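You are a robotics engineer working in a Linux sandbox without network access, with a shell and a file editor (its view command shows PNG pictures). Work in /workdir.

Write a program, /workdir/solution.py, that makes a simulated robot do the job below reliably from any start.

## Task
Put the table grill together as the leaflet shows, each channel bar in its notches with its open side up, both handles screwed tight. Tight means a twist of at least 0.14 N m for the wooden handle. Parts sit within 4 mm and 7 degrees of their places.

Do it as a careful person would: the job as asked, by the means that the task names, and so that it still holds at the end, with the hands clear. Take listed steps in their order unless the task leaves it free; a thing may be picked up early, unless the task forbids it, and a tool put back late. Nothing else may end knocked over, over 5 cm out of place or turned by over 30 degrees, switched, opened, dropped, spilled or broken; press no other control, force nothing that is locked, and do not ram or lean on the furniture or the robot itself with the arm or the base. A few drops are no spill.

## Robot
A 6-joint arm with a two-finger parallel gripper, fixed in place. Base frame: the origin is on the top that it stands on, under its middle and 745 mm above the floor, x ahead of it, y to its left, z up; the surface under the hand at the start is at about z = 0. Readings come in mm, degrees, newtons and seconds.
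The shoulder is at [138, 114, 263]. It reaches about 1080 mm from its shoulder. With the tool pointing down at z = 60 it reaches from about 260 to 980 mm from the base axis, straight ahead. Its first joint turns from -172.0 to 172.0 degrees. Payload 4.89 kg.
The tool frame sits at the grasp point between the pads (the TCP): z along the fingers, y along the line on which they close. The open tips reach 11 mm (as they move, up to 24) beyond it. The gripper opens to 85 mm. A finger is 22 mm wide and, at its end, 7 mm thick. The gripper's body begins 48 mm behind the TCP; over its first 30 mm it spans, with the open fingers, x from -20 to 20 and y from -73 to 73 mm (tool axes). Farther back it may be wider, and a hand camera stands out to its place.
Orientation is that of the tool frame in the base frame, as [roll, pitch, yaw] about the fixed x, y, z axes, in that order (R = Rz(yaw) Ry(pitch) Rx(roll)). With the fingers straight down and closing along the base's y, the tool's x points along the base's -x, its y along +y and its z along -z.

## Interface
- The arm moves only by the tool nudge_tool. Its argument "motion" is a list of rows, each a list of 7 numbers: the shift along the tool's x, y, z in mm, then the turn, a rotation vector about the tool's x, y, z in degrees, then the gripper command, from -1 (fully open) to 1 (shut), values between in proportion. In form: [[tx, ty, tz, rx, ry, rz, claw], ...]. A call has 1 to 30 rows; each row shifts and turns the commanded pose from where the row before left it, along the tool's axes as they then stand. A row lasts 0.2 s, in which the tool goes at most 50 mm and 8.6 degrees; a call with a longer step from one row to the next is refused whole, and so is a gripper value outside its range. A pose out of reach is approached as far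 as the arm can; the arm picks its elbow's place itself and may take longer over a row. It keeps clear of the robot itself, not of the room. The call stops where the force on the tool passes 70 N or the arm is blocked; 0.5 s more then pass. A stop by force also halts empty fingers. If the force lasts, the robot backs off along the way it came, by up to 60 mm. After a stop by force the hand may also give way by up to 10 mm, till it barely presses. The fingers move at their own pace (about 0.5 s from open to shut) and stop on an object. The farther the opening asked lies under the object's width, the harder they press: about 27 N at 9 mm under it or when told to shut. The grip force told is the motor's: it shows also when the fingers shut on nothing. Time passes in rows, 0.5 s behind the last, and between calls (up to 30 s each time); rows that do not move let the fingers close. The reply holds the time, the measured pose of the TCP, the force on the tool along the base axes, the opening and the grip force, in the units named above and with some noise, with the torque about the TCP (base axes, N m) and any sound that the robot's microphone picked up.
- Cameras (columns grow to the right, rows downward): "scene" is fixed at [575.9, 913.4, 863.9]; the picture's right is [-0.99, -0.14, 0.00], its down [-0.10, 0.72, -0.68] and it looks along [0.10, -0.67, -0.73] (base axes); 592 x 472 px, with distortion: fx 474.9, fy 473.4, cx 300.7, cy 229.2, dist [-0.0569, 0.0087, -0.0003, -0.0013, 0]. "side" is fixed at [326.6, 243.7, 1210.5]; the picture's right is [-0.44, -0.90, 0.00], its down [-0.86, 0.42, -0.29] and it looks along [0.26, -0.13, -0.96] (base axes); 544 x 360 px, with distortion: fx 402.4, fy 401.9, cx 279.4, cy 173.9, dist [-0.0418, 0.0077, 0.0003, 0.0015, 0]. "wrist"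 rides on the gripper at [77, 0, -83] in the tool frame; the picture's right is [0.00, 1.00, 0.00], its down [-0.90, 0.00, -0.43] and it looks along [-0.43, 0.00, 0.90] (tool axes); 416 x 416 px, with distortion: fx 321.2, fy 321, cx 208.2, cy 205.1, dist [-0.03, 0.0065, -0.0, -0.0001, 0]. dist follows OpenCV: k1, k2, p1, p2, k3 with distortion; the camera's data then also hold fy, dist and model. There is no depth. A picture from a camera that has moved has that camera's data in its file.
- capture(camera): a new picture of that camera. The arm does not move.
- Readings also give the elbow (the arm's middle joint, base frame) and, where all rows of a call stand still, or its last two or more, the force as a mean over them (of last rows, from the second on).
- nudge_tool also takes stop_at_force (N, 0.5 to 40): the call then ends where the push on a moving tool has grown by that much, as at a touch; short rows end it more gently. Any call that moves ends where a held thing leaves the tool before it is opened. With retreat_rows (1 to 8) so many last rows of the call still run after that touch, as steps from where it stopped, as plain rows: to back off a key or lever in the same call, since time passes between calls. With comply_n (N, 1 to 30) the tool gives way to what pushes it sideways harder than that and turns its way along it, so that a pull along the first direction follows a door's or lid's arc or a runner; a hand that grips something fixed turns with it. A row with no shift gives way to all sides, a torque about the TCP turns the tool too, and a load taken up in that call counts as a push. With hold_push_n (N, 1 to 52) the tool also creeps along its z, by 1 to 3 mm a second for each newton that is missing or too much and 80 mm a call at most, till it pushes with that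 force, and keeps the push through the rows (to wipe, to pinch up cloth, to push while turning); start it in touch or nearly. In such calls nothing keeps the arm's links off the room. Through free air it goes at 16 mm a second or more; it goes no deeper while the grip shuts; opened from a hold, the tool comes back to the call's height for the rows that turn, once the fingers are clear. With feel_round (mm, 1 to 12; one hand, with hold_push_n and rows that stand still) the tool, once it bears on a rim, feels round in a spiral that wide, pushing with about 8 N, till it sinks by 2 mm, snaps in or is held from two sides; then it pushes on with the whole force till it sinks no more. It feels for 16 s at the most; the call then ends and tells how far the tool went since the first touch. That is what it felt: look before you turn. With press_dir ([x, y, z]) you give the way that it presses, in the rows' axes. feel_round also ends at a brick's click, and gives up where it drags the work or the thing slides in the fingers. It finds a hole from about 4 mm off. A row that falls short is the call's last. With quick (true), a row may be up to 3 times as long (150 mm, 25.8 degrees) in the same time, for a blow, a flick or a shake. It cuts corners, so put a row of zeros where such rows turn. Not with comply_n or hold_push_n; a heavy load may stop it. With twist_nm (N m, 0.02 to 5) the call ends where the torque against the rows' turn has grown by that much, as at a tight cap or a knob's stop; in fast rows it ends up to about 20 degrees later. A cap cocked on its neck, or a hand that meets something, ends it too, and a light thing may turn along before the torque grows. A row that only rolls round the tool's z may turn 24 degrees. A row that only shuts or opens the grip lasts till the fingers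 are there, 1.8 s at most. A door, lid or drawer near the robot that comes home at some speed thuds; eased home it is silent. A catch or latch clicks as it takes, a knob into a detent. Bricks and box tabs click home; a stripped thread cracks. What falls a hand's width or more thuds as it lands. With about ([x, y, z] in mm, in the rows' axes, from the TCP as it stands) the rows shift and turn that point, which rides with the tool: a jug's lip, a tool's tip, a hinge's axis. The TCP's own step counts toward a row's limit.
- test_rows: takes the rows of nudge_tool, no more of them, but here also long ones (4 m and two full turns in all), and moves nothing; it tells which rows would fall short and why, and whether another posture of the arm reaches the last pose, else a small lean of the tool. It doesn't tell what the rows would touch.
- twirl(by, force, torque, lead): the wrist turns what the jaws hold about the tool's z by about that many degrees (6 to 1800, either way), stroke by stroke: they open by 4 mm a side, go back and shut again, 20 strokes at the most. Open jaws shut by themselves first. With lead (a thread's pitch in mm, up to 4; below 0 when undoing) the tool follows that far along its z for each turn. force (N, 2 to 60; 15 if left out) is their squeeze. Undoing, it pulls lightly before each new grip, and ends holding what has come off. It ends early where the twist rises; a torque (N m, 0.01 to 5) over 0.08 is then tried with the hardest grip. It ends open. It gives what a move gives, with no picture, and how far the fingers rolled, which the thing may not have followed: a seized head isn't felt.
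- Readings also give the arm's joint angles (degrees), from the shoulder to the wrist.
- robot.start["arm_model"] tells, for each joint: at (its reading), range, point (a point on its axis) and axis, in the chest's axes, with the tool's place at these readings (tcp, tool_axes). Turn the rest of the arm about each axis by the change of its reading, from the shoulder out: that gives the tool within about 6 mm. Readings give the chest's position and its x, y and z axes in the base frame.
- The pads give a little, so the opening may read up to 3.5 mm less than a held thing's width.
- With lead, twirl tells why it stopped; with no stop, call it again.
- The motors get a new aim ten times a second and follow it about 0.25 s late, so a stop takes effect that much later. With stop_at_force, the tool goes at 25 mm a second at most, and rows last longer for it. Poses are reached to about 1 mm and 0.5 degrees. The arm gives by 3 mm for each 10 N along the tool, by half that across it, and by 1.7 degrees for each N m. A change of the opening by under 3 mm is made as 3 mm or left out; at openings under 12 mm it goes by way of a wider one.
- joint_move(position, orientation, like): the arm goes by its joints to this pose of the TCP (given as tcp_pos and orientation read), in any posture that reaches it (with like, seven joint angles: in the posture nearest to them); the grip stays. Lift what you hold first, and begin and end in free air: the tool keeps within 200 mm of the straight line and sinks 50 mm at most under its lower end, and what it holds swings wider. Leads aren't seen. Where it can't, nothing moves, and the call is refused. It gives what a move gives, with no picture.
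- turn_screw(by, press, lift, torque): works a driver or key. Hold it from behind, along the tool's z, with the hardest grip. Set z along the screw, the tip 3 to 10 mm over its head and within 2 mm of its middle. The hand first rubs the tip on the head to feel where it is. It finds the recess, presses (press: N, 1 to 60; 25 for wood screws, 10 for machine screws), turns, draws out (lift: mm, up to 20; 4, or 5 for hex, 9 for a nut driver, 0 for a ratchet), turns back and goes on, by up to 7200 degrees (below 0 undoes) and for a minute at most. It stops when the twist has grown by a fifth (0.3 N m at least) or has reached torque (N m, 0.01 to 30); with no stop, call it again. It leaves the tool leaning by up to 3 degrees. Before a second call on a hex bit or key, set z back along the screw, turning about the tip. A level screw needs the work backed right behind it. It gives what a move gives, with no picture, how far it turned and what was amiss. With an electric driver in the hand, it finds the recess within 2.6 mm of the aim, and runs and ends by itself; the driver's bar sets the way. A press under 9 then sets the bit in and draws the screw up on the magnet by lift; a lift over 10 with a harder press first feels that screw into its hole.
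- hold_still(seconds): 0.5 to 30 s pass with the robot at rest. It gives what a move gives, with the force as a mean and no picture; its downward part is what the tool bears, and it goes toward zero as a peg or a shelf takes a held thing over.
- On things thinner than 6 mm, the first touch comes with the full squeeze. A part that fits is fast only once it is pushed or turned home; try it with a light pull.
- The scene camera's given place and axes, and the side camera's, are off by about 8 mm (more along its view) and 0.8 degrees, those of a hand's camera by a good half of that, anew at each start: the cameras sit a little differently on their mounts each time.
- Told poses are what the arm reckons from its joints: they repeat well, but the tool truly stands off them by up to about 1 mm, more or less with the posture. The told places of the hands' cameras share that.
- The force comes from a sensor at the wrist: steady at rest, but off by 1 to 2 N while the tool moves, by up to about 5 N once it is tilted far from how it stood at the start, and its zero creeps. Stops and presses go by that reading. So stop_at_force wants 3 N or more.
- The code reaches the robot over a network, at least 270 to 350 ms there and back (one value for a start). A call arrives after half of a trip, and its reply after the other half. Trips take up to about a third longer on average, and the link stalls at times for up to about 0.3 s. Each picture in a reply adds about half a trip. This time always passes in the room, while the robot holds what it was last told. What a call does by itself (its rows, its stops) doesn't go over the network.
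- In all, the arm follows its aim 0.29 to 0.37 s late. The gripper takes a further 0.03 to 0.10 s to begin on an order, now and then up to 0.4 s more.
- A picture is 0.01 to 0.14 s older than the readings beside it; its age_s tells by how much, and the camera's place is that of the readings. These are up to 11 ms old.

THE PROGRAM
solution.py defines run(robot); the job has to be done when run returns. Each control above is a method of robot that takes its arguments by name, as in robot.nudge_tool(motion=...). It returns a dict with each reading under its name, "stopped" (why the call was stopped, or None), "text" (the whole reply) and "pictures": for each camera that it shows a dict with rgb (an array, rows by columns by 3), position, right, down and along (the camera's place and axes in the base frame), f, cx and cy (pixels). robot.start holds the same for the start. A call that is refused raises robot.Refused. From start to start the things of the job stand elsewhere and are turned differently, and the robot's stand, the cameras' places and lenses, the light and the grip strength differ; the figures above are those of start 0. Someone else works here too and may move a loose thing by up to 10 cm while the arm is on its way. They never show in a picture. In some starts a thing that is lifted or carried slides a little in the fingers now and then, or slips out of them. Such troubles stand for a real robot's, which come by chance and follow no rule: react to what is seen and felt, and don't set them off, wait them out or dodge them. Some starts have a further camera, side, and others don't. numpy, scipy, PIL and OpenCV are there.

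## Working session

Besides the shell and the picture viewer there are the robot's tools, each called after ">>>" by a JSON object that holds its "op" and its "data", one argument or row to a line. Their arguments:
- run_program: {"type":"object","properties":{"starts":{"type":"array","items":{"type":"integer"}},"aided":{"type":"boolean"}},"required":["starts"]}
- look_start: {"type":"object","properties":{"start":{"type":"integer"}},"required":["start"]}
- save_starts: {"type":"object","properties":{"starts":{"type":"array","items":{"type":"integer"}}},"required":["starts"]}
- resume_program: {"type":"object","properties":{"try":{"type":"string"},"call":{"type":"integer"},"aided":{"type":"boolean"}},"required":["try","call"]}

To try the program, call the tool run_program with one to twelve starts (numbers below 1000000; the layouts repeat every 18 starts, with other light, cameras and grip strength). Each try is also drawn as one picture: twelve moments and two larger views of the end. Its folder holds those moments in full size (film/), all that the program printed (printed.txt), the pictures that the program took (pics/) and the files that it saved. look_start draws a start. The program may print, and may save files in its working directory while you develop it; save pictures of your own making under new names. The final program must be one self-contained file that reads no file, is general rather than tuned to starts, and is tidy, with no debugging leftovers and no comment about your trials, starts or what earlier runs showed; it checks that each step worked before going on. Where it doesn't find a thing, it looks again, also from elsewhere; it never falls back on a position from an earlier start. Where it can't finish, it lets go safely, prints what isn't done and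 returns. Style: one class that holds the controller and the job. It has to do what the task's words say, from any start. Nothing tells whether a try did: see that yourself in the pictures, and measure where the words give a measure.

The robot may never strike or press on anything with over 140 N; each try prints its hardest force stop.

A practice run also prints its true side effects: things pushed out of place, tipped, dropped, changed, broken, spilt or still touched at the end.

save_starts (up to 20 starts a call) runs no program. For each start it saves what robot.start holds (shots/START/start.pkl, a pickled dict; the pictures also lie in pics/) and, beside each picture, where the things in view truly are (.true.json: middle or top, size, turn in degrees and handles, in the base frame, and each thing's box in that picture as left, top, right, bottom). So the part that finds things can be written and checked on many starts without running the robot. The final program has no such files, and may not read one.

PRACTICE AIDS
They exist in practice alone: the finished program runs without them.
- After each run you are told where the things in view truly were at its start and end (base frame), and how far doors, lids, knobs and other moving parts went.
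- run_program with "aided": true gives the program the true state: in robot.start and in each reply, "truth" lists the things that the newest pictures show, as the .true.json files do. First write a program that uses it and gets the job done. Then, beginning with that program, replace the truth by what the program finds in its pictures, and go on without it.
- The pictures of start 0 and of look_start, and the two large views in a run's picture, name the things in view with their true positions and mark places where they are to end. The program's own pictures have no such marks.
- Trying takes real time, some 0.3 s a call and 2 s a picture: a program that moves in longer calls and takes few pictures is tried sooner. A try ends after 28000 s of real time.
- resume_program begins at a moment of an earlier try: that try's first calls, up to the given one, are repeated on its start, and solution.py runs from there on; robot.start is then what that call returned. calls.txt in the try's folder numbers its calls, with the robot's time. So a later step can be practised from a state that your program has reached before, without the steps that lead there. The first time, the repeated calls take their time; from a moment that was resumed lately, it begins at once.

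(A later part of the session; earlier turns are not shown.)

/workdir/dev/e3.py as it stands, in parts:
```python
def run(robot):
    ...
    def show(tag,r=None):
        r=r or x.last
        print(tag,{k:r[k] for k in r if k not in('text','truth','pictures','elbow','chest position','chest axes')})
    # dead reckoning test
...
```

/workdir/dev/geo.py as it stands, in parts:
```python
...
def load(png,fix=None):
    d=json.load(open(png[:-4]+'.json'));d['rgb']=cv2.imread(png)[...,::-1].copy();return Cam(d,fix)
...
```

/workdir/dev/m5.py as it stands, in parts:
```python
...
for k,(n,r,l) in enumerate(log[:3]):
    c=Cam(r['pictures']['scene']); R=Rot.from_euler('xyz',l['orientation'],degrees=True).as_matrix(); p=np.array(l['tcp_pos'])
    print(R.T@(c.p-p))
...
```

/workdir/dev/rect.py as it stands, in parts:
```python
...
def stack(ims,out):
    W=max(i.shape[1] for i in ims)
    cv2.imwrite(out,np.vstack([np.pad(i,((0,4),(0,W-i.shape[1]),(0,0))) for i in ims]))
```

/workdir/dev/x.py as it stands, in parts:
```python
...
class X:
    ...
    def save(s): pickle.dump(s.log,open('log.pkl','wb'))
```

View /workdir/v/m.png

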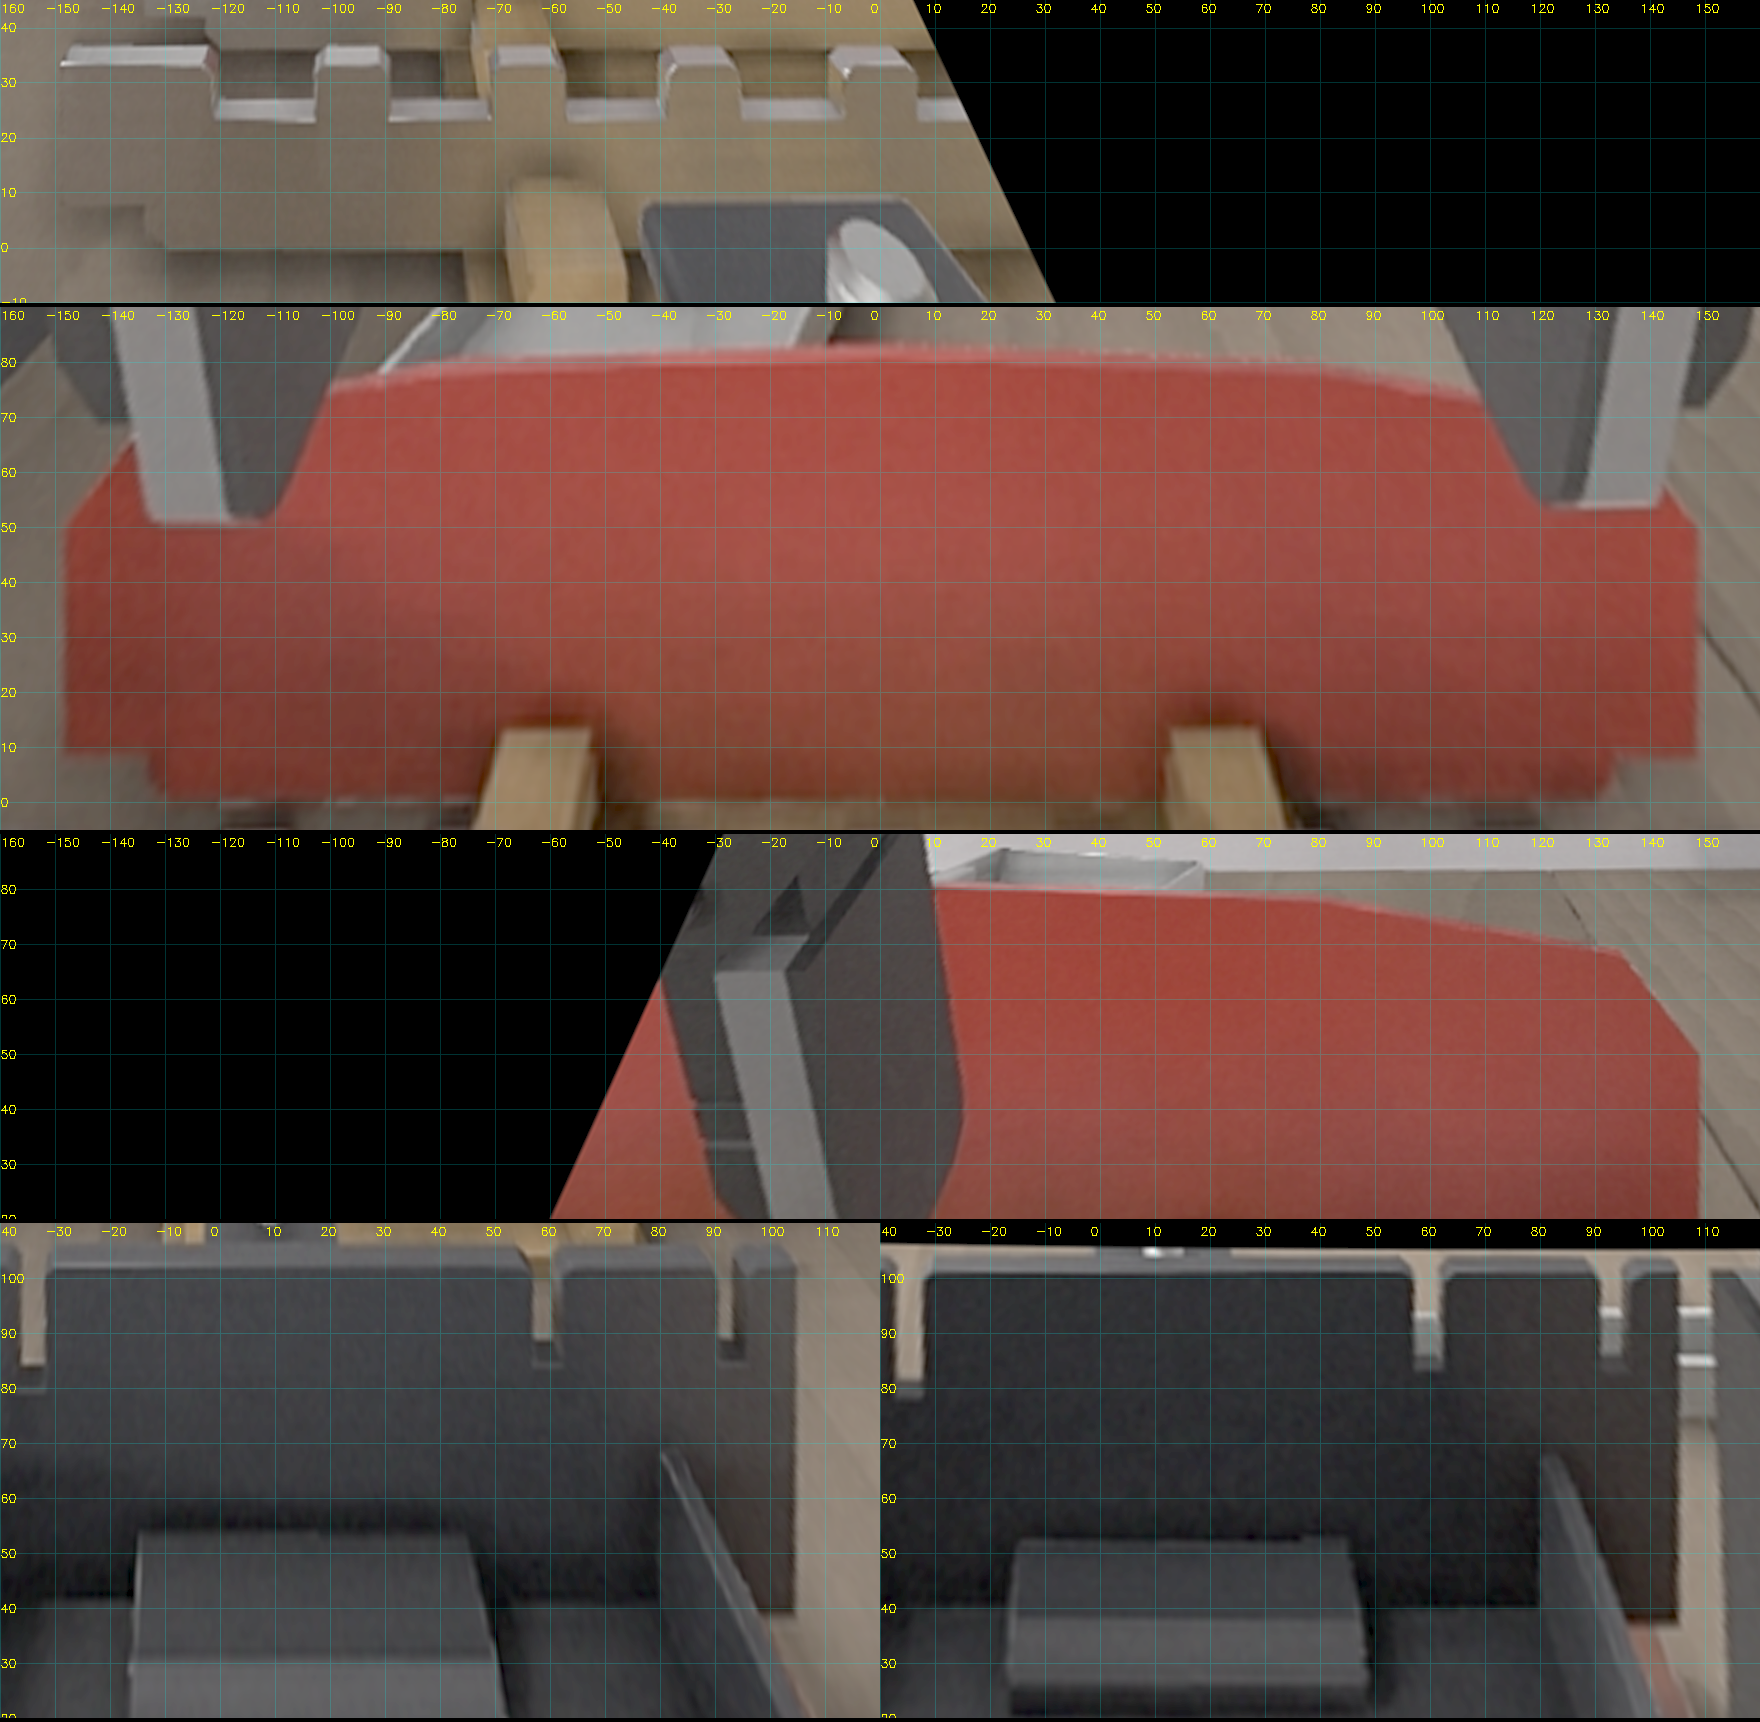

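```bash
cd /workdir; cat > src/a_head.py <<'E'
"""Puts the table grill together in the leaflet's order.

The parts are found by colour and placed by fitting their edges in the hand camera's pictures.
Lengths are in mm and angles in degrees. A pose is a 4 x 4 matrix in the base frame. A part's own
frame has its origin under its middle, x along its length and z up.
"""

from functools import lru_cache
from itertools import product
from types import SimpleNamespace

import cv2
import numpy as np
from numpy.linalg import inv, norm
from scipy.ndimage import gaussian_filter1d
from scipy.spatial.transform import Rotation


# ---------------------------------------------------------------------------------------- geometry

def frame(x=0.0, y=0.0, z=0.0, rx=0.0, ry=0.0, rz=0.0):
    """The pose with this position and this roll, pitch and yaw."""
    pose = np.eye(4)
    pose[:3, :3] = Rotation.from_euler("xyz", [rx, ry, rz], degrees=True).as_matrix()
    pose[:3, 3] = x, y, z
    return pose


def steps(start, end):
    """The shift and the rotation vector from one pose to another, in the first one's axes."""
    change = inv(start) @ end
    return np.r_[change[:3, 3], Rotation.from_matrix(change[:3, :3]).as_rotvec(degrees=True)]


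def stepped(start, step):
    """The pose that a shift and a rotation vector lead to."""
    change = np.eye(4)
    change[:3] = np.c_[Rotation.from_rotvec(step[3:], degrees=True).as_matrix(), step[:3]]
    return start @ change


def apply(pose, points):
    """Points given in a pose's frame, in the frame that the pose is given in."""
    return points @ np.swapaxes(pose[..., :3, :3], -1, -2) + pose[..., None, :3, 3]


def raised(pose, height):
    return frame(z=height) @ pose


def heading(pose):
    return np.degrees(np.arctan2(pose[1, 0], pose[0, 0]))


def ramp(value, low, high):
    return np.clip((value - low) / (high - low), 0, 1)


# A shape is a union of boxes, each a matrix that maps the cube with these corners onto the box.
CUBE = np.array(list(product((-1.0, 1.0), repeat=3)))


def box(x0, x1, y0, y1, z0, z1):
    middle = frame((x0 + x1) / 2, (y0 + y1) / 2, (z0 + z1) / 2)
    return middle @ np.diag([(x1 - x0) / 2, (y1 - y0) / 2, (z1 - z0) / 2, 1])


def slab(start, end, depth, width):
    """A box whose upper face runs between two (x, z) points."""
    dx, dz = np.subtract(end, start)
    slope = frame(start[0], 0, start[1], ry=-np.degrees(np.arctan2(dz, dx)))
    return slope @ box(0, np.hypot(dx, dz), -width / 2, width / 2, -depth, 0)


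def pairs(*boxes):
    """The boxes and their mirror images along x."""
    return [np.diag([side, 1, 1, 1]) @ one for one in boxes for side in (1, -1)]


def tray(length, width, wall, height):
    x, y = length / 2, width / 2
    return [box(-x, x, -y, y, 0, wall), *pairs(box(x - wall, x, -y, y, 0, height)),
            box(-x, x, y - wall, y, 0, height), box(-x, x, -y, wall - y, 0, height)]


def distance_to(shape, points):
    """The signed distance of points from a shape."""
    excess = (abs(apply(inv(shape), points)) - 1) * norm(shape[:, None, :3, :3], axis=2)
    return (norm(np.maximum(excess, 0), axis=-1) + np.minimum(excess.max(-1), 0)).min(0)


def hidden_by(shape, eye, points):
    """Which points lie behind a shape as seen from the eye."""
    eyes = apply(inv(shape), eye[None])
    rays = apply(inv(shape), points) - eyes + 1e-9
    limit = 1 - 0.25 / norm(shape[:, None, :3, :3], axis=2)
    near, far = (-limit - eyes) / rays, (limit - eyes) / rays
    enter, leave = np.minimum(near, far).max(-1), np.maximum(near, far).min(-1)
    return ((enter < leave) & (enter < 1) & (leave > 0)).any(0)


def creases(shape, spacing):
    """Points along a shape's edges, and the edges' directions there."""
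    points, directions = [], []
    for one, turn, (a, b) in product(shape, range(3), CUBE[:4, 1:]):
        along, first, second = np.roll(one[:3, :3].T, turn, axis=0)
        count = int(np.ceil(2 * norm(along) / spacing))
        line = one[:3, 3] + a * first + b * second + np.outer((2 * np.arange(count) + 1) / count - 1, along)
        around = [0.1 * (i * first / norm(first) + j * second / norm(second)) for i, j in CUBE[:4, 1:]]
        filled = sum(distance_to(shape, line + side) < 0 for side in around)
        points.append(line[filled % 2 == 1])
        directions.append(np.tile(along / norm(along), (len(points[-1]), 1)))
    return np.vstack(points), np.vstack(directions)


# --------------------------------------------------------------------------------- the kit, the hand

SHAPES = {kind: np.array(boxes) for kind, boxes in {
    "firebox": [
        box(-160, 160, -110, 110, 0, 17.5), box(-134, 134, -54, 84, 37, 41),
        box(-134, 134, -54, -50, 37, 68), box(-134, 134, 80, 84, 37, 68),
        *pairs(box(134, 138, -54, 105, 37, 78.3), box(134, 138, -104, -54, 62, 80),
               box(134, 138, -54, -37.6, 37, 101), box(134, 138, -32.4, 57.4, 37, 101),
               box(134, 138, 57.4, 105, 37, 83), box(134, 138, 62.6, 91.4, 37, 101),
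               box(134, 138, 96.6, 105, 37, 101), box(138, 194, -3, 29, 61, 65),
               box(97, 103, -106, -54, 61, 67.5), box(97, 103, -106, -100, 61, 77.5),
               box(97, 103, -66, -60, 61, 77.5))],
    "rack": [box(-76, 76, -54, 54, 0, 9),
             *pairs(*[box(52, 68, y, y + w, 9, 22) for y, w in ((-54, 9), (-39, 36), (3, 36), (45, 9))])],
    "handle": [box(-27, 13, -14, 14, 0, 28), box(13, 27, -11.5, 11.5, 2.5, 25.5)],
    "pan": [*tray(230, 100, 2, 20), box(-18, 18, -2.5, 2.5, 0, 42)],
    "gutter": tray(267, 32, 3, 18),
    "rail": [box(-133.3, 133.3, -2, 2, 0, 8), box(-149, 149, -2, 2, 8, 24), *pairs(box(122, 149, -2, 2, 24, 34)),
             *[box(x - 6, x + 6, -2, 2, 24, 34) for x in range(-96, 97, 32)]],
    "shield": [box(-133.3, 133.3, -2, 2, 0, 8), box(-149, 149, -2, 2, 8, 50),
               *pairs(slab((0, 81), (80, 78), 40, 4), slab((80, 78), (135, 67.5), 40, 4),
                      slab((135, 67.5), (149, 50), 20, 4))],
    "bar": [box(-85, 85, -6.8, 6.8, 0, 1.7), box(-85, 85, 6.8, 8.5, 1.7, 16), box(-85, 85, -8.5, -6.8, 1.7, 16)],
}.items()}
EDGES = {kind: creases(shape, 4) for kind, shape in SHAPES.items()}

# How each thing looks from above: (colour, height, x0, x1, y0, y1, weight). A negative weight marks
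# a patch beside the thing, where that colour should be missing.
GREY, RED, WOOD, BRASS, TABLE = range(5)


def rim(colour, z, x, y, gap, width, weight):
    """Four patches round a rectangle."""
    return [(colour, z, *patch, weight / 4) for patch in (
        (-x, x, y + gap, y + gap + width), (-x, x, -y - gap - width, -y - gap),
        (x + gap, x + gap + width, -y, y), (-x - gap - width, -x - gap, -y, y))]


LOOKS = {
    "firebox": [(GREY, 55, -130, 130, -48, 78, 0.4), (RED, 17, -158, 158, -108, -60, 0.4),
                (RED, 17, 140, 158, -108, 108, 0.1), (RED, 17, -158, -140, -108, 108, 0.1),
                *rim(RED, 17, 160, 110, 4, 20, -0.6), *rim(GREY, 17, 160, 110, 4, 40, -0.2)],
    "rack": [(WOOD, 12, -74, 74, -52, 34, 0.8), *rim(WOOD, 12, 76, 54, 3, 15, -0.8),
             (RED, 70, -140, 140, 38, 46, 0.4), (RED, 70, -140, 140, -46, -38, -0.2)],
    "handle": [(WOOD, 14, -26, 26, -12, 12, 0.8), (BRASS, 14, 14, 26, -10, 10, 0.2),
               (BRASS, 14, -26, 10, -10, 10, -0.2), *rim(WOOD, 14, 27, 14, 2, 8, -1)],
    "pan": [(GREY, 12, -113, 113, -48, 48, 1), *rim(GREY, 12, 115, 50, 3, 15, -1)],
    "gutter": [(RED, 10, -132, 132, -15, 15, 1), *rim(RED, 10, 134, 16, 3, 12, -1.2)],
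    "bar": [(GREY, 10, -84, 84, -7, 7, 1), *rim(GREY, 10, 85, 9, 2.5, 8, -1.3)],
}


def fingertip(gap):
    """How far the fingertips reach beyond the TCP."""
    return np.interp(gap, [16, 30, 50, 85], [24.3, 23.5, 20.8, 11.3])


def fingers(gap):
    """The shape of the two fingers in the tool frame: pads, their backs and the knuckles."""
    inner, tip = gap / 2, fingertip(gap)
    return frame(rz=90) @ np.array(pairs(
        box(inner, inner + 7.5, -11, 11, tip - 37.5, tip),
        box(inner + 7.5, inner + 13.5, -7.5, 7.5, tip - 55, tip - 7),
        slab((inner + 13.5, tip - 22), (inner + 24, tip - 48), 12, 15),
        slab((inner + 29, tip - 50), (max(inner + 30, 68), -72), 28, 35)))
E
cat > src/c_vision.py <<'E'

    # ------------------------------------------------------------------------------------- seeing

    def look(self, camera="wrist"):
        """A new picture with its camera's data."""
        picture = self.robot.capture(camera=camera)["pictures"][camera]
        told = frame(*picture["position"])
        told[:3, :3] = Rotation.from_matrix(np.transpose([picture[k] for k in ("right", "down", "along")])).as_matrix()
        logs = np.log(cv2.GaussianBlur(picture["rgb"].astype(np.float32), (0, 0), 0.7) + 8)
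        shades = np.dstack([logs[..., 1], logs[..., 0] - logs[..., 1], logs[..., 1] - logs[..., 2]])
        view = SimpleNamespace(camera=camera, told=told, lens=picture, shades=shades,
                               clear=np.ones(logs.shape[:2], np.uint8))
        if camera == "wrist":
            view.clear = self.unhidden(view, self.tool() @ fingers(self.gap()), 14)
        return view

    def eye(self, view):
        """The true pose of a view's camera, as far as its mount is known."""
        return view.told @ self.mounts[view.camera]

    def project(self, view, points, eye=None):
        """The pixels of points; those behind the camera land far outside the picture."""
        local = apply(inv(self.eye(view) if eye is None else eye), points)
        x, y = np.moveaxis(np.clip(local[..., :2] / np.maximum(local[..., 2:], 1e-3), -3, 3), -1, 0)
        lens, square = view.lens, x * x + y * y
        k1, k2, p1, p2 = lens["dist"][:4]
        gain = 1 + k1 * np.minimum(square, 1.5) + k2 * np.minimum(square, 1.5) ** 2
        return np.stack([lens["f"] * (x * gain + 2 * p1 * x * y + p2 * (square + 2 * x * x)) + lens["cx"],
                         lens["fy"] * (y * gain + 2 * p2 * x * y + p1 * (square + 2 * y * y)) + lens["cy"]], -1)

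    def unhidden(self, view, shape, margin):
        """The mask of a view's pixels that neither the fingers nor this shape cover."""
        covered = np.zeros_like(view.clear)
        for one in shape:
            points = apply(one, CUBE)
            points = (points[:, None] + points[None]).reshape(-1, 3) / 2
            points = points[apply(inv(self.eye(view)), points)[:, 2] > 15]
            if len(points):
                cv2.fillConvexPoly(covered, cv2.convexHull(self.project(view, points).astype(np.int32)), 1)
        return view.clear & ~cv2.dilate(covered, np.ones((2 * margin + 1,) * 2, np.uint8))

    @staticmethod
    def sample(image, pixels, method=cv2.INTER_LINEAR):
        return cv2.remap(image, pixels.astype(np.float32), None, method)

    def learn_tint(self, views):
        """Finds the table's hue in one camera: that of the warmest large area in the arm's reach."""
        floor = self.grid((self.shoulder[0], self.shoulder[1]), 850, 10)
        hues = np.vstack([self.sample(view.shades, self.project(view, floor), cv2.INTER_NEAREST)[
            self.sample(view.clear, self.project(view, floor), cv2.INTER_NEAREST) > 0] for view in views])[:, 1:]
        tint = hues[np.argsort(hues.sum(1))[int(0.7 * len(hues)):int(0.85 * len(hues))]].mean(0)
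        for _ in range(4):
            tint = np.median(hues[norm(hues - tint, axis=1) < 0.08], axis=0)
        self.tints[views[0].camera] = tint

    def colours(self, view):
        """How much each pixel is grey, red, wood, brass or table, from 0 to 1."""
        red, yellow = np.moveaxis(view.shades[..., 1:] - self.tints[view.camera], -1, 0)
        return np.dstack([ramp(-red - yellow, 0.07, 0.19), ramp(red - 0.5 * yellow, 0.06, 0.18),
                          ramp(yellow - 0.7 * abs(red), 0.03, 0.11), ramp(yellow, 0.33, 0.5),
                          ramp(-np.hypot(red, yellow), -0.1, -0.05)]).astype(np.float32)

    @staticmethod
    def grid(middle, reach, step):
        """A square of points on the table, rows along y and columns along x."""
        offsets = np.arange(-reach, reach + step / 2, step)
        x, y = np.meshgrid(middle[0] + offsets, middle[1] + offsets)
        return np.dstack([x, y, np.zeros_like(x)])

    def chart(self, views, masks, points):
        """The colours at these points, mostly from the steepest views; NaN where none shows them."""
        total = weights = 0
        for view, mask in zip(views, masks):
            pixels, rays = self.project(view, points), self.eye(view)[:3, 3] - points
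            weight = self.sample(mask, pixels, cv2.INTER_NEAREST) * (rays[..., 2] / norm(rays, axis=-1)) ** 10
            total = total + weight[..., None].astype(np.float32) * self.sample(self.colours(view), pixels)
            weights = weights + weight[..., None].astype(np.float32)
        return total / np.where(weights > 0, weights, np.nan)

    def locate(self, kind, views, middle, reach, step, known=(), level=0.0):
        """The likely poses of things of one kind near a place, as (score, pose), the best first."""
        patches = LOOKS[kind]
        size = int(np.ceil(max(np.hypot(max(map(abs, p[2:4])), max(map(abs, p[4:6]))) for p in patches) / step))
        points = self.grid(middle, reach + size * step, step)
        masks = [self.unhidden(view, self.solid(known), 2) for view in views]
        charts = {z: np.nan_to_num(self.chart(views, masks, points + [0, 0, z + level]), nan=0.3)
                  for z in {patch[1] for patch in patches}}
        best, yaws = np.full(points.shape[:2], -1.0, np.float32), np.zeros(points.shape[:2])
        local = self.grid((0, 0), size * step, step)
        for yaw in np.arange(0, 180 if kind in SYMMETRIC else 360, np.clip(130 / size, 3, 6)):
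            x, y, _ = np.moveaxis(apply(frame(rz=-yaw), local) / step, -1, 0)
            kernels = {}
            for colour, z, x0, x1, y0, y1, weight in patches:
                inside = (ramp(np.minimum(x - x0 / step, x1 / step - x), -0.5, 0.5)
                          * ramp(np.minimum(y - y0 / step, y1 / step - y), -0.5, 0.5))
                kernels[colour, z] = kernels.get((colour, z), 0) + weight * inside / inside.sum()
            score = sum(cv2.filter2D(charts[z][..., colour], -1, kernel.astype(np.float32))
                        for (colour, z), kernel in kernels.items())
            yaws[score > best] = yaw
            best = np.maximum(best, score)
        found = []
        best[abs(points[..., :2] - middle[:2]).max(-1) > reach] = -1
        while best.max() > 0.3 and len(found) < 16:
            cell = np.unravel_index(best.argmax(), best.shape)
            pose = frame(*points[cell][:2], level, rz=yaws[cell])
            found.append((float(best[cell]), pose))
            best[(abs(apply(inv(pose), points)[..., :2]) < extent(kind)[:2] + 6).all(-1)] = -1
        return found

    def edge_profiles(self, kind, pose, view, others, offsets):
        """For each visible point on a thing's edges: the picture's edge strength across that edge,
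        and how far the edge moves with the six steps of the thing and the six of the camera."""
        eye, (local, directions) = self.eye(view), EDGES[kind]
        points = apply(pose, local)
        pixels = self.project(view, points)
        along = self.project(view, apply(pose, local + directions)) - pixels
        mask = cv2.erode(view.clear, np.ones((7, 7), np.uint8), borderValue=0)
        seen = self.sample(mask, pixels[None], cv2.INTER_NEAREST)[0] > 0
        seen &= norm(along, axis=1) * norm(points - eye[:3, 3], axis=1) > 0.3 * view.lens["f"]
        seen[seen] = ~hidden_by(np.vstack([pose @ SHAPES[kind], others]), eye[:3, 3], points[seen])
        if not seen.any():
            return np.zeros((0, len(offsets))), np.zeros((0, 12))
        local, points, pixels = local[seen], points[seen], pixels[seen]
        along = along[seen] / norm(along[seen], axis=1, keepdims=True)
        across = along[:, ::-1] * [1, -1]
        lines = pixels[:, None] + offsets[:, None] * across[:, None]
        shades = sum(self.sample(view.shades, lines + k * along[:, None], cv2.INTER_CUBIC) for k in (-1.5, 0, 1.5)) / 3
        strength = norm(np.gradient(shades, offsets, axis=1) * [1, 3, 3], axis=-1)
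        strength = strength / (strength + 0.08) * self.sample(mask, lines, cv2.INTER_NEAREST)
        moved = [self.project(view, apply(stepped(pose, step), local)) for step in 0.1 * np.eye(6)]
        moved += [self.project(view, points, stepped(eye, step)) for step in 0.1 * np.eye(6)]
        return strength, ((np.array(moved) - pixels) * across).sum(-1).T / 0.1

    def fit(self, kind, pose, views, spread, others=(), mount_spread=(0,) * 6):
        """Moves a thing, within about the spread of its six steps, until its edges lie on those in
        the views; with a mount spread, the camera's mount is corrected too. Gives the pose and how
        well the edges agree, from 0 to 1."""
        spread, camera = np.r_[spread, mount_spread], views[0].camera
        mount, others = self.mounts[camera], self.solid(others)
        state, result, agreement = np.zeros(12), pose, 0.0
        for reach, blurs in ((40, (5, 2.5, 1.2)), (8, (1.2,))):
            offsets = np.arange(-reach, reach + 0.1, 0.5)
            strength, slopes = map(np.vstack, zip(*[self.edge_profiles(kind, result, view, others, offsets)
                                                    for view in views]))
            if len(strength) < 12:
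                break
            change, agreement = self.align(strength, slopes * spread, offsets, state, blurs)
            state = state + change
            result = stepped(pose, (state * spread)[:6])
            self.mounts[camera] = stepped(mount, (state * spread)[6:])
        return result, agreement

    @staticmethod
    def align(strength, slopes, offsets, state, blurs):
        """The change of the state (in spreads) that brings most edge points onto strong edges."""
        rows, change = np.arange(len(strength)), np.zeros(len(state))

        def columns(shifts):
            return np.clip(np.rint(2 * (shifts - offsets[0])).astype(int), 0, len(offsets) - 1)

        _, gains, directions = np.linalg.svd(slopes, full_matrices=False)
        for blur in blurs:
            soft = gaussian_filter1d(strength, 2 * blur, axis=1) - 0.5 * gaussian_filter1d(strength, 6 * blur, axis=1)
            for direction in 3 * list(directions[gains > 1]):
                pace = min(0.3 * blur / abs(slopes @ direction).max(), 0.2)
                trials = change + np.outer(np.arange(-40, 41) * pace, direction)
                scores = soft[rows, columns(trials @ slopes.T)].sum(1) - 0.15 * ((state + trials) ** 2).sum(1)
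                change = trials[scores.argmax()]
        before, after = np.roll(strength, 1, axis=1), np.roll(strength, -1, axis=1)
        peaks = strength * ((strength > before) & (strength >= after))
        places = offsets + 0.25 * (after - before) / np.maximum(2 * strength - before - after, 1e-6)
        for width in (1.5, 1.2, 1.0, 0.8, 0.8, 0.8):
            votes = peaks * np.exp(-0.5 * ((offsets - (slopes @ change)[:, None]) / width) ** 2)
            weights, targets = 0.5 * votes.max(1) ** 2, places[rows, votes.argmax(1)]
            change = np.linalg.solve(slopes.T * weights @ slopes + np.eye(len(state)),
                                     slopes.T @ (weights * np.where(weights > 1e-4, targets, 0)) - state)
        return change, float(votes.max(1).mean())

    @staticmethod
    def solid(things):
        """The shape that these things make together."""
        return np.vstack([np.zeros((0, 4, 4))] + [thing.pose @ SHAPES[thing.kind] for thing in things])
E
cat > src/b_class.py <<'E'

SYMMETRIC = ("pan", "gutter", "rail", "shield", "bar")


def extent(kind):
    """A thing's half length, half width and height."""
    return apply(SHAPES[kind], CUBE).max((0, 1))


class GrillAssembly:
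    def __init__(self, robot):
        self.robot = robot
        self.reading = robot.start
        self.mounts = {camera: np.eye(4) for camera in robot.start["pictures"]}
        self.tints = {}
        self.shoulder = np.array([60., 0, 263])

    def tool(self):
        return frame(*self.reading["tcp_pos"], *self.reading["orientation"])

    def gap(self):
        return self.reading["finger_gap"]
E
cat src/a_head.py src/b_class.py src/c_vision.py > main.py
cat > dev/off.py <<'E'
import sys,json,pickle,glob,time; sys.path.insert(0,'/workdir')
from main import *
CAM=np.eye(4); CAM[:3,:3]=Rotation.from_matrix(np.array([[0,1,0],[-0.902,0,-0.432],[-0.432,0,0.902]]).T).as_matrix(); CAM[:3,3]=77,0,-83
KIND={'table grill firebox':'firebox','ember pan':'pan','grease gutter':'gutter','notched rail':'rail','wind shield':'shield','channel bar':'bar','wooden handle':'handle'}
class Fake:
    def __init__(s,i=1): s.start=pickle.load(open(f'/workdir/shots/{i}/start.pkl','rb')); s.pic=None
    def capture(s,camera): return {'pictures':{camera:s.pic or s.start['pictures'][camera]}}
def view(g,png,gap=85):
    d=json.load(open(png[:-4]+'.json')); d['rgb']=cv2.imread(png)[...,::-1].copy(); g.robot.pic=d
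    cam=png[:-4].split('_')[-1]
    if cam=='wrist':
        T=frame(*d['position']); T[:3,:3]=Rotation.from_matrix(np.array([d['right'],d['down'],d['along']]).T).as_matrix(); T=T@inv(CAM)
        g.reading=dict(g.reading,tcp_pos=T[:3,3],orientation=Rotation.from_matrix(T[:3,:3]).as_euler('xyz',degrees=True),finger_gap=gap)
    return g.look(cam)
def thing_of(t):
    k=KIND[t['name']]; yaw=t['yaw']+(90 if k=='bar' else 180 if k=='handle' else 0)
    return SimpleNamespace(kind=k,pose=frame(*t['centre'][:2],t['foot_top_z'][0],rz=yaw))
def truth(i):
    th={}
    for f in glob.glob(f'/workdir/shots/{i%18}/pics/*.true.json'):
        for t in json.load(open(f))['things']: th[(t['name'],tuple(t['centre']))]=t
    out=[thing_of(t) for t in th.values()]
    sh=[t for t in out if t.kind=='shield'][0]; r=min([t for t in out if t.kind=='rail'],key=lambda t:norm(t.pose[:2,3]-sh.pose[:2,3]))
    T=raised(r.pose,-9)
    if steps(T,sh.pose)[1]<0: T=T@frame(rz=180)
    return out+[SimpleNamespace(kind='rack',pose=T)]
def err(kind,T,P):
    c=[steps(T,P)]+([steps(T,P@frame(rz=180))] if kind in SYMMETRIC else [])
    return min(c,key=lambda s:abs(s[5]))
def overlay(g,v,things,s=2,gamma=0.55,col=(0,255,0)):
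    rgb=v.lens['rgb'][...,::-1].copy(); rgb[v.clear==0]=rgb[v.clear==0]*0.6+np.array([40,0,0])
    im=cv2.resize(rgb,None,fx=s,fy=s,interpolation=cv2.INTER_CUBIC); im=(255*(im/255.)**gamma).astype(np.uint8)
    for t in things:
        W=apply(t.pose,EDGES[t.kind][0]); W=W[~hidden_by(g.solid(things),g.eye(v)[:3,3],W)]
        for u,w in (g.project(v,W)+0.5)*s-0.5:
            if 0<=u<im.shape[1]-2 and 0<=w<im.shape[0]-2: im[int(w):int(w)+2,int(u):int(u)+2]=col
    return im
def tile(ims,cols,out='/workdir/v/m.png'):
    H=max(i.shape[0] for i in ims);W=max(i.shape[1] for i in ims)
    ims=[np.pad(i,((0,H-i.shape[0]),(0,W-i.shape[1]),(0,0))) for i in ims]; ims+=[ims[0]*0]*(-len(ims)%cols)
    cv2.imwrite(out,np.vstack([np.hstack(ims[i:i+cols]) for i in range(0,len(ims),cols)]))
np.set_printoptions(suppress=True,linewidth=200,precision=2)
E
cat > dev/t1.py <<'E'
from off import *
for i in range(58):
    g=GrillAssembly(Fake(i)); v=g.look('scene'); t0=time.time(); g.learn_tint([v])
    T=[t for t in truth(i) if t.kind=='firebox'][0].pose
    f=g.locate('firebox',[v],g.shoulder,900,8)
    print(i,g.tints['scene'],[round(s,2) for s,p in f[:3]],err('firebox',T,f[0][1])[[0,1,5]].round(),round(time.time()-t0,1))
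E
python3 dev/t1.py
```

```text
0 [0.15 0.17] [0.8, 0.63, 0.38] [ 3.  2. -0.] 1.6
1 [0.13 0.15] [0.84, 0.52, 0.41] [-16. -14.  -1.] 1.5
2 [0.1 0.1] [0.83, 0.52, 0.37] [-8.  2. -1.] 1.6
3 [0.18 0.22] [0.83, 0.52, 0.51] [ 7. -8.  1.] 1.6
4 [0.08 0.09] [0.83, 0.61, 0.37] [-10. -28.  -1.] 1.5
5 [0.08 0.08] [0.82, 0.4, 0.38] [ 29. -17.  -2.] 1.6
6 [0.16 0.16] [0.82, 0.56, 0.39] [-7. 13.  0.] 1.5
7 [0.14 0.17] [0.8, 0.45, 0.39] [ 4. -3. -1.] 1.5
8 [0.1  0.13] [0.79, 0.48, 0.39] [-11.  31.   3.] 1.5
9 [0.12 0.12] [0.83, 0.51, 0.42] [-40.   2.  -1.] 1.5
10 [0.1  0.11] [0.8, 0.51, 0.35] [-10.  -4.  -1.] 1.5
11 [0.14 0.19] [0.84, 0.55, 0.37] [1. 8. 0.] 1.5
12 [0.08 0.1 ] [0.85, 0.59, 0.42] [-19.   1.  -0.] 1.5
13 [0.16 0.17] [0.84, 0.54, 0.41] [-12.  -3.  -1.] 1.5
14 [0.11 0.12] [0.83, 0.65, 0.37] [ -7. -26.   0.] 1.6
15 [0.25 0.21] [0.8, 0.58, 0.37] [ 6. -4. -1.] 1.6
16 [0.08 0.07] [0.82, 0.6, 0.45] [13.  0. -1.] 1.6
17 [0.07 0.09] [0.85, 0.52, 0.36] [  3. -22.  -0.] 1.6
18 [0.13 0.17] [0.84, 0.62, 0.38] [ -8. -11.  -0.] 1.5
19 [0.07 0.07] [0.83, 0.45, 0.42] [-8.  2. -1.] 1.6
20 [0.08 0.12] [0.82, 0.49, 0.37] [-16.   2.  -1.] 1.5
21 [0.05 0.08] [0.84, 0.54, 0.36] [ -8. -24.   1.] 1.5
22 [0.14 0.13] [0.84, 0.61, 0.37] [-18. -12.  -1.] 1.5
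23 [0.12 0.15] [0.8, 0.48, 0.38] [-17.  12.  -2.] 1.5
24 [0.18 0.2 ] [0.82, 0.51, 0.39] [-31.  -4.   0.] 1.5
25 [0.16 0.2 ] [0.81, 0.47, 0.37] [-20.  -3.   3.] 1.5
26 [0.14 0.14] [0.81, 0.52, 0.37] [17.  3. -2.] 1.5
27 [0.15 0.15] [0.84, 0.54, 0.39] [ 8. 10. -1.] 1.5
28 [0.13 0.18] [0.82, 0.53, 0.36] [-10. -12.  -1.] 1.5
29 [0.17 0.2 ] [0.81, 0.54, 0.39] [18. -9.  0.] 1.5
30 [0.12 0.1 ] [0.81, 0.64, 0.39] [ -0. -29.  -0.] 1.6
31 [0.09 0.11] [0.69, 0.66, 0.43] [-12.  -3.  -1.] 1.5
32 [0.15 0.15] [0.84, 0.6, 0.37] [ 1. 14.  0.] 1.5
33 [0.1  0.13] [0.82, 0.61, 0.37] [-18.  12.  -1.] 1.5
34 [0.18 0.17] [0.84, 0.54, 0.37] [ -4. -17.  -1.] 1.5
35 [0.12 0.15] [0.82, 0.44, 0.36] [-11.  -5.  -0.] 1.5
36 [0.1  0.11] [0.83, 0.61, 0.38] [  4. -10.  -0.] 1.5
37 [0.13 0.16] [0.81, 0.47, 0.41] [ 0. -6. -1.] 1.5
38 [0.14 0.15] [0.8, 0.51, 0.37] [ 8. 18. -1.] 1.5
39 [0.15 0.15] [0.84, 0.4, 0.37] [-17.   7.   1.] 1.5
40 [0.14 0.13] [0.81, 0.66, 0.37] [ 6. -4. -1.] 1.5
41 [0.14 0.15] [0.81, 0.46, 0.36] [-18.  -4.  -2.] 1.5
42 [0.13 0.15] [0.82, 0.67, 0.39] [-15.  -3.   0.] 1.5
43 [0.1  0.13] [0.83, 0.43, 0.37] [-4. 21. -1.] 1.5
44 [0.13 0.15] [0.81, 0.47, 0.37] [ 6. 14. -2.] 1.5
45 [0.13 0.16] [0.83, 0.61, 0.41] [ 16. -14.  -1.] 1.5
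46 [0.12 0.17] [0.83, 0.65, 0.36] [-10. -12.  -1.] 1.5
47 [0.13 0.16] [0.84, 0.49, 0.37] [-5. -9.  0.] 1.5
48 [0.1  0.15] [0.87, 0.61, 0.39] [-11.  -6.  -0.] 1.5
49 [0.14 0.19] [0.83, 0.52, 0.39] [-12.  -3.  -1.] 1.6
50 [0.11 0.15] [0.84, 0.6, 0.36] [ 1. -2.  0.] 1.5
51 [0.14 0.18] [0.78, 0.54, 0.37] [-2. 28. -1.] 1.5
52 [0.03 0.06] [0.81, 0.63, 0.36] [24.  0. -1.] 1.5
53 [0.11 0.15] [0.82, 0.47, 0.43] [ 5.  2. -0.] 1.5
54 [0.05 0.1 ] [0.84, 0.52, 0.37] [-19. -12.  -0.] 1.5
55 [0.1  0.11] [0.81, 0.48, 0.35] [24.  2. -1.] 1.5
56 [0.17 0.19] [0.84, 0.48, 0.37] [ 8. -6. -1.] 1.5
57 [0.13 0.16] [0.84, 0.43, 0.37] [-1.  8.  1.] 1.5
```

```bash
cd /workdir; cat > dev/t2.py <<'E'
from off import *
g=GrillAssembly(Fake(1)); TT=truth(1); fb=[t for t in TT if t.kind=='firebox'][0]
V=[view(g,f'runs/{f[:3]}_start1/pics/{f[4:]}_wrist.png') for f in '004/000 004/005 004/010 004/014 004/020 004/025 004/030 004/034 004/039 006/044 006/049'.split()]
rng=np.random.default_rng(0)
for k in range(6):
    g.mounts['wrist']=np.eye(4); t0=time.time()
    P=fb.pose@frame(*rng.normal(0,3,2),rz=rng.normal(0,1))
    vs=V if k<2 else [V[j] for j in rng.choice(len(V),4,replace=False)]
    P,q=g.fit('firebox',P,vs,[5,5,1,0.05,0.05,2],mount_spread=[4,4,5,.5,.5,.5])
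    print(err('firebox',fb.pose,P),round(q,2),steps(np.eye(4),g.mounts['wrist']),round(time.time()-t0,1))
    if k==0: M=g.mounts['wrist']; P0=P
g.mounts['wrist']=M; np.save('dev/mount1.npy',M)
for v in V:
    P,q=g.fit('firebox',fb.pose@frame(1,-1,rz=0.3),[v],[2,2,1,0.05,0.05,0.5]); print(err('firebox',fb.pose,P),round(q,2))
print('parts')
ims=[]
for f in '004/044 004/049 004/054 004/060 004/070 006/014 006/024 006/060 010/027 010/050 010/116 004/005'.split():
    v=view(g,f'runs/{f[:3]}_start1/pics/{f[4:]}_wrist.png',85 if f[:3]!='010' else 32 if f=='010/116' else 16); out=[]
    for t in TT:
        uv=g.project(v,t.pose[None,:3,3])[0]
        if t.kind in('firebox',) or abs(uv-208).max()>190: continue
        P,q=g.fit(t.kind,t.pose@frame(2,-1.5,rz=1),[v],[4,3,0.5,0.1,0.1,2],[o for o in TT if o is not t]); print(f,t.kind,err(t.kind,t.pose,P),round(q,2)); out.append(SimpleNamespace(kind=t.kind,pose=P))
    ims.append(overlay(g,v,out,s=2)[::1,::1])
tile([cv2.resize(i,None,fx=.75,fy=.75,interpolation=cv2.INTER_AREA) for i in ims[:9]],3)
E
python3 dev/t2.py
```

```text
[ 0.27 -0.28 -0.34 -0.04  0.01 -0.04] 0.54 [-2.79 -1.25  2.97 -0.04  0.46  0.04] 1.3
[ 0.26 -0.27 -0.32 -0.04  0.01 -0.05] 0.54 [-2.81 -1.23  2.95 -0.04  0.47  0.04] 1.3
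[ 0.38 -0.03  1.22 -0.   -0.01 -0.03] 0.54 [-3.1   0.44  1.54  0.23  0.52  0.05] 0.4
[ 0.94 -0.07 -1.25  0.    0.02 -0.06] 0.56 [-2.44 -0.46  4.23  0.25  0.36  0.03] 0.5
[ 0.19 -0.98  0.17 -0.05  0.   -0.08] 0.51 [-3.51 -1.31  2.29 -0.06  0.63  0.14] 0.5
[ 0.63 -0.2  -0.2  -0.01 -0.01 -0.1 ] 0.55 [-2.62 -1.49  2.48 -0.13  0.34  0.06] 0.4
[ 0.23 -0.49  0.28  0.    0.   -0.03] 0.65
[ 0.51 -0.38  0.49 -0.02 -0.   -0.08] 0.63
[-0.63 -0.19 -0.56  0.   -0.02  0.17] 0.51
[ 0.31 -0.27 -0.54 -0.    0.01 -0.13] 0.59
[ 0.22 -0.18 -0.26  0.    0.   -0.03] 0.61
[-0.62 -0.43 -0.17 -0.02  0.   -0.02] 0.52
[ 0.58 -0.73  0.08 -0.02  0.01 -0.01] 0.5
[ 0.83 -0.97 -0.04 -0.02  0.01 -0.06] 0.51
[ 0.79 -0.02 -0.53  0.   -0.   -0.  ] 0.58
[ 0.   -0.16 -0.69 -0.02  0.   -0.01] 0.64
[ 0.92 -0.15  0.27 -0.01  0.04 -0.14] 0.57
parts
004/044 pan [ 0.93 -0.65 -0.04 -0.    0.   -0.1 ] 0.58
004/044 rail [ 0.38 -0.53 -0.02 -0.    0.   -0.1 ] 0.6
004/044 rail [-0.88 -0.79  0.02 -0.03 -0.   -0.1 ] 0.7
004/044 shield [ 0.05 -0.34  0.03  0.04  0.   -0.04] 0.69
004/044 handle [ 2.74 -1.73  0.01 -0.    0.    0.78] 0.54
004/044 rack [-0.32  2.07  0.19  0.    0.   -0.16] 0.52
004/049 pan [ 3.6  -1.21  0.07 -0.01 -0.01 -0.29] 0.57
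004/049 rail [-0.67 -0.02 -0.21 -0.01 -0.01 -0.03] 0.58
004/049 rail [-0.15  0.04 -0.1  -0.01 -0.    0.01] 0.56
004/049 shield [-0.5  -0.44 -0.45 -0.03 -0.    0.06] 0.68
004/049 rack [-0.04 -5.62  0.2   0.01 -0.   -0.26] 0.48
004/054 pan [ 0.99 -0.11  0.14  0.   -0.01  0.01] 0.59
004/054 rail [-2.02 -0.24 -0.01 -0.01  0.   -0.23] 0.66
004/054 rail [-0.78  0.03 -0.01 -0.01 -0.   -0.06] 0.58
004/054 shield [ 0.36  0.17 -0.06  0.    0.01 -0.05] 0.7
004/054 rack [-0.82  6.61  0.3  -0.01  0.03  0.3 ] 0.52
004/060 gutter [-0.64  0.41  0.07  0.01  0.   -0.09] 0.55
004/060 handle [-0.32 -1.04 -0.05 -0.    0.    1.13] 0.29
004/070 bar [-0.32 -0.55  0.11  0.01 -0.    0.02] 0.74
004/070 bar [ 1.17 -1.24 -0.05  0.   -0.    0.41] 0.65
006/014 bar [-0.07 -0.74  0.12  0.    0.    0.05] 0.72
006/024 gutter [-0.11 -0.38 -0.34 -0.01  0.   -0.38] 0.51
006/060 pan [ 1.09 -0.14  0.4  -0.   -0.03 -0.21] 0.6
006/060 shield [ 0.12  0.    0.02 -0.    0.   -0.08] 0.65
010/027 rail [-1.92  0.07 -0.07 -0.02  0.   -0.12] 0.62
010/027 rail [-0.9   0.18 -0.02 -0.01 -0.   -0.11] 0.62
010/027 shield [ 1.98 -0.23 -0.02 -0.   -0.   -0.06] 0.69
010/027 rack [-0.36 -0.47  0.11  0.    0.02 -0.45] 0.48
010/050 rail [-6.4   5.18  0.03 -0.   -0.   -0.05] 0.25
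010/050 rail [-1.26 -0.03 -0.09  0.01  0.   -0.11] 0.64
010/050 shield [ 1.22 -0.14 -0.07 -0.01 -0.   -0.29] 0.63
010/050 rack [-0.51 -5.2  -0.16  0.    0.03 -0.18] 0.54
010/116 bar [-0.97  0.04  0.4   0.01 -0.    0.37] 0.61
010/116 bar [-0.6  -1.13 -0.04 -0.   -0.    0.01] 0.67
004/005 gutter [-0.17  0.16 -0.01 -0.02 -0.   -0.04] 0.57
004/005 rail [-1.18 -0.24 -0.02 -0.   -0.   -0.  ] 0.61
004/005 bar [ 1.67 -1.74  0.   -0.   -0.    0.77] 0.6
004/005 bar [ 0.54  0.71  0.12 -0.    0.   -0.13] 0.64
004/005 bar [-0.12 -0.87  0.    0.   -0.    1.23] 0.51
004/005 handle [-0.65 -2.68 -0.02  0.   -0.    1.11] 0.42
004/005 handle [ 0.15 -3.41  0.01 -0.    0.    0.53] 0.54
```

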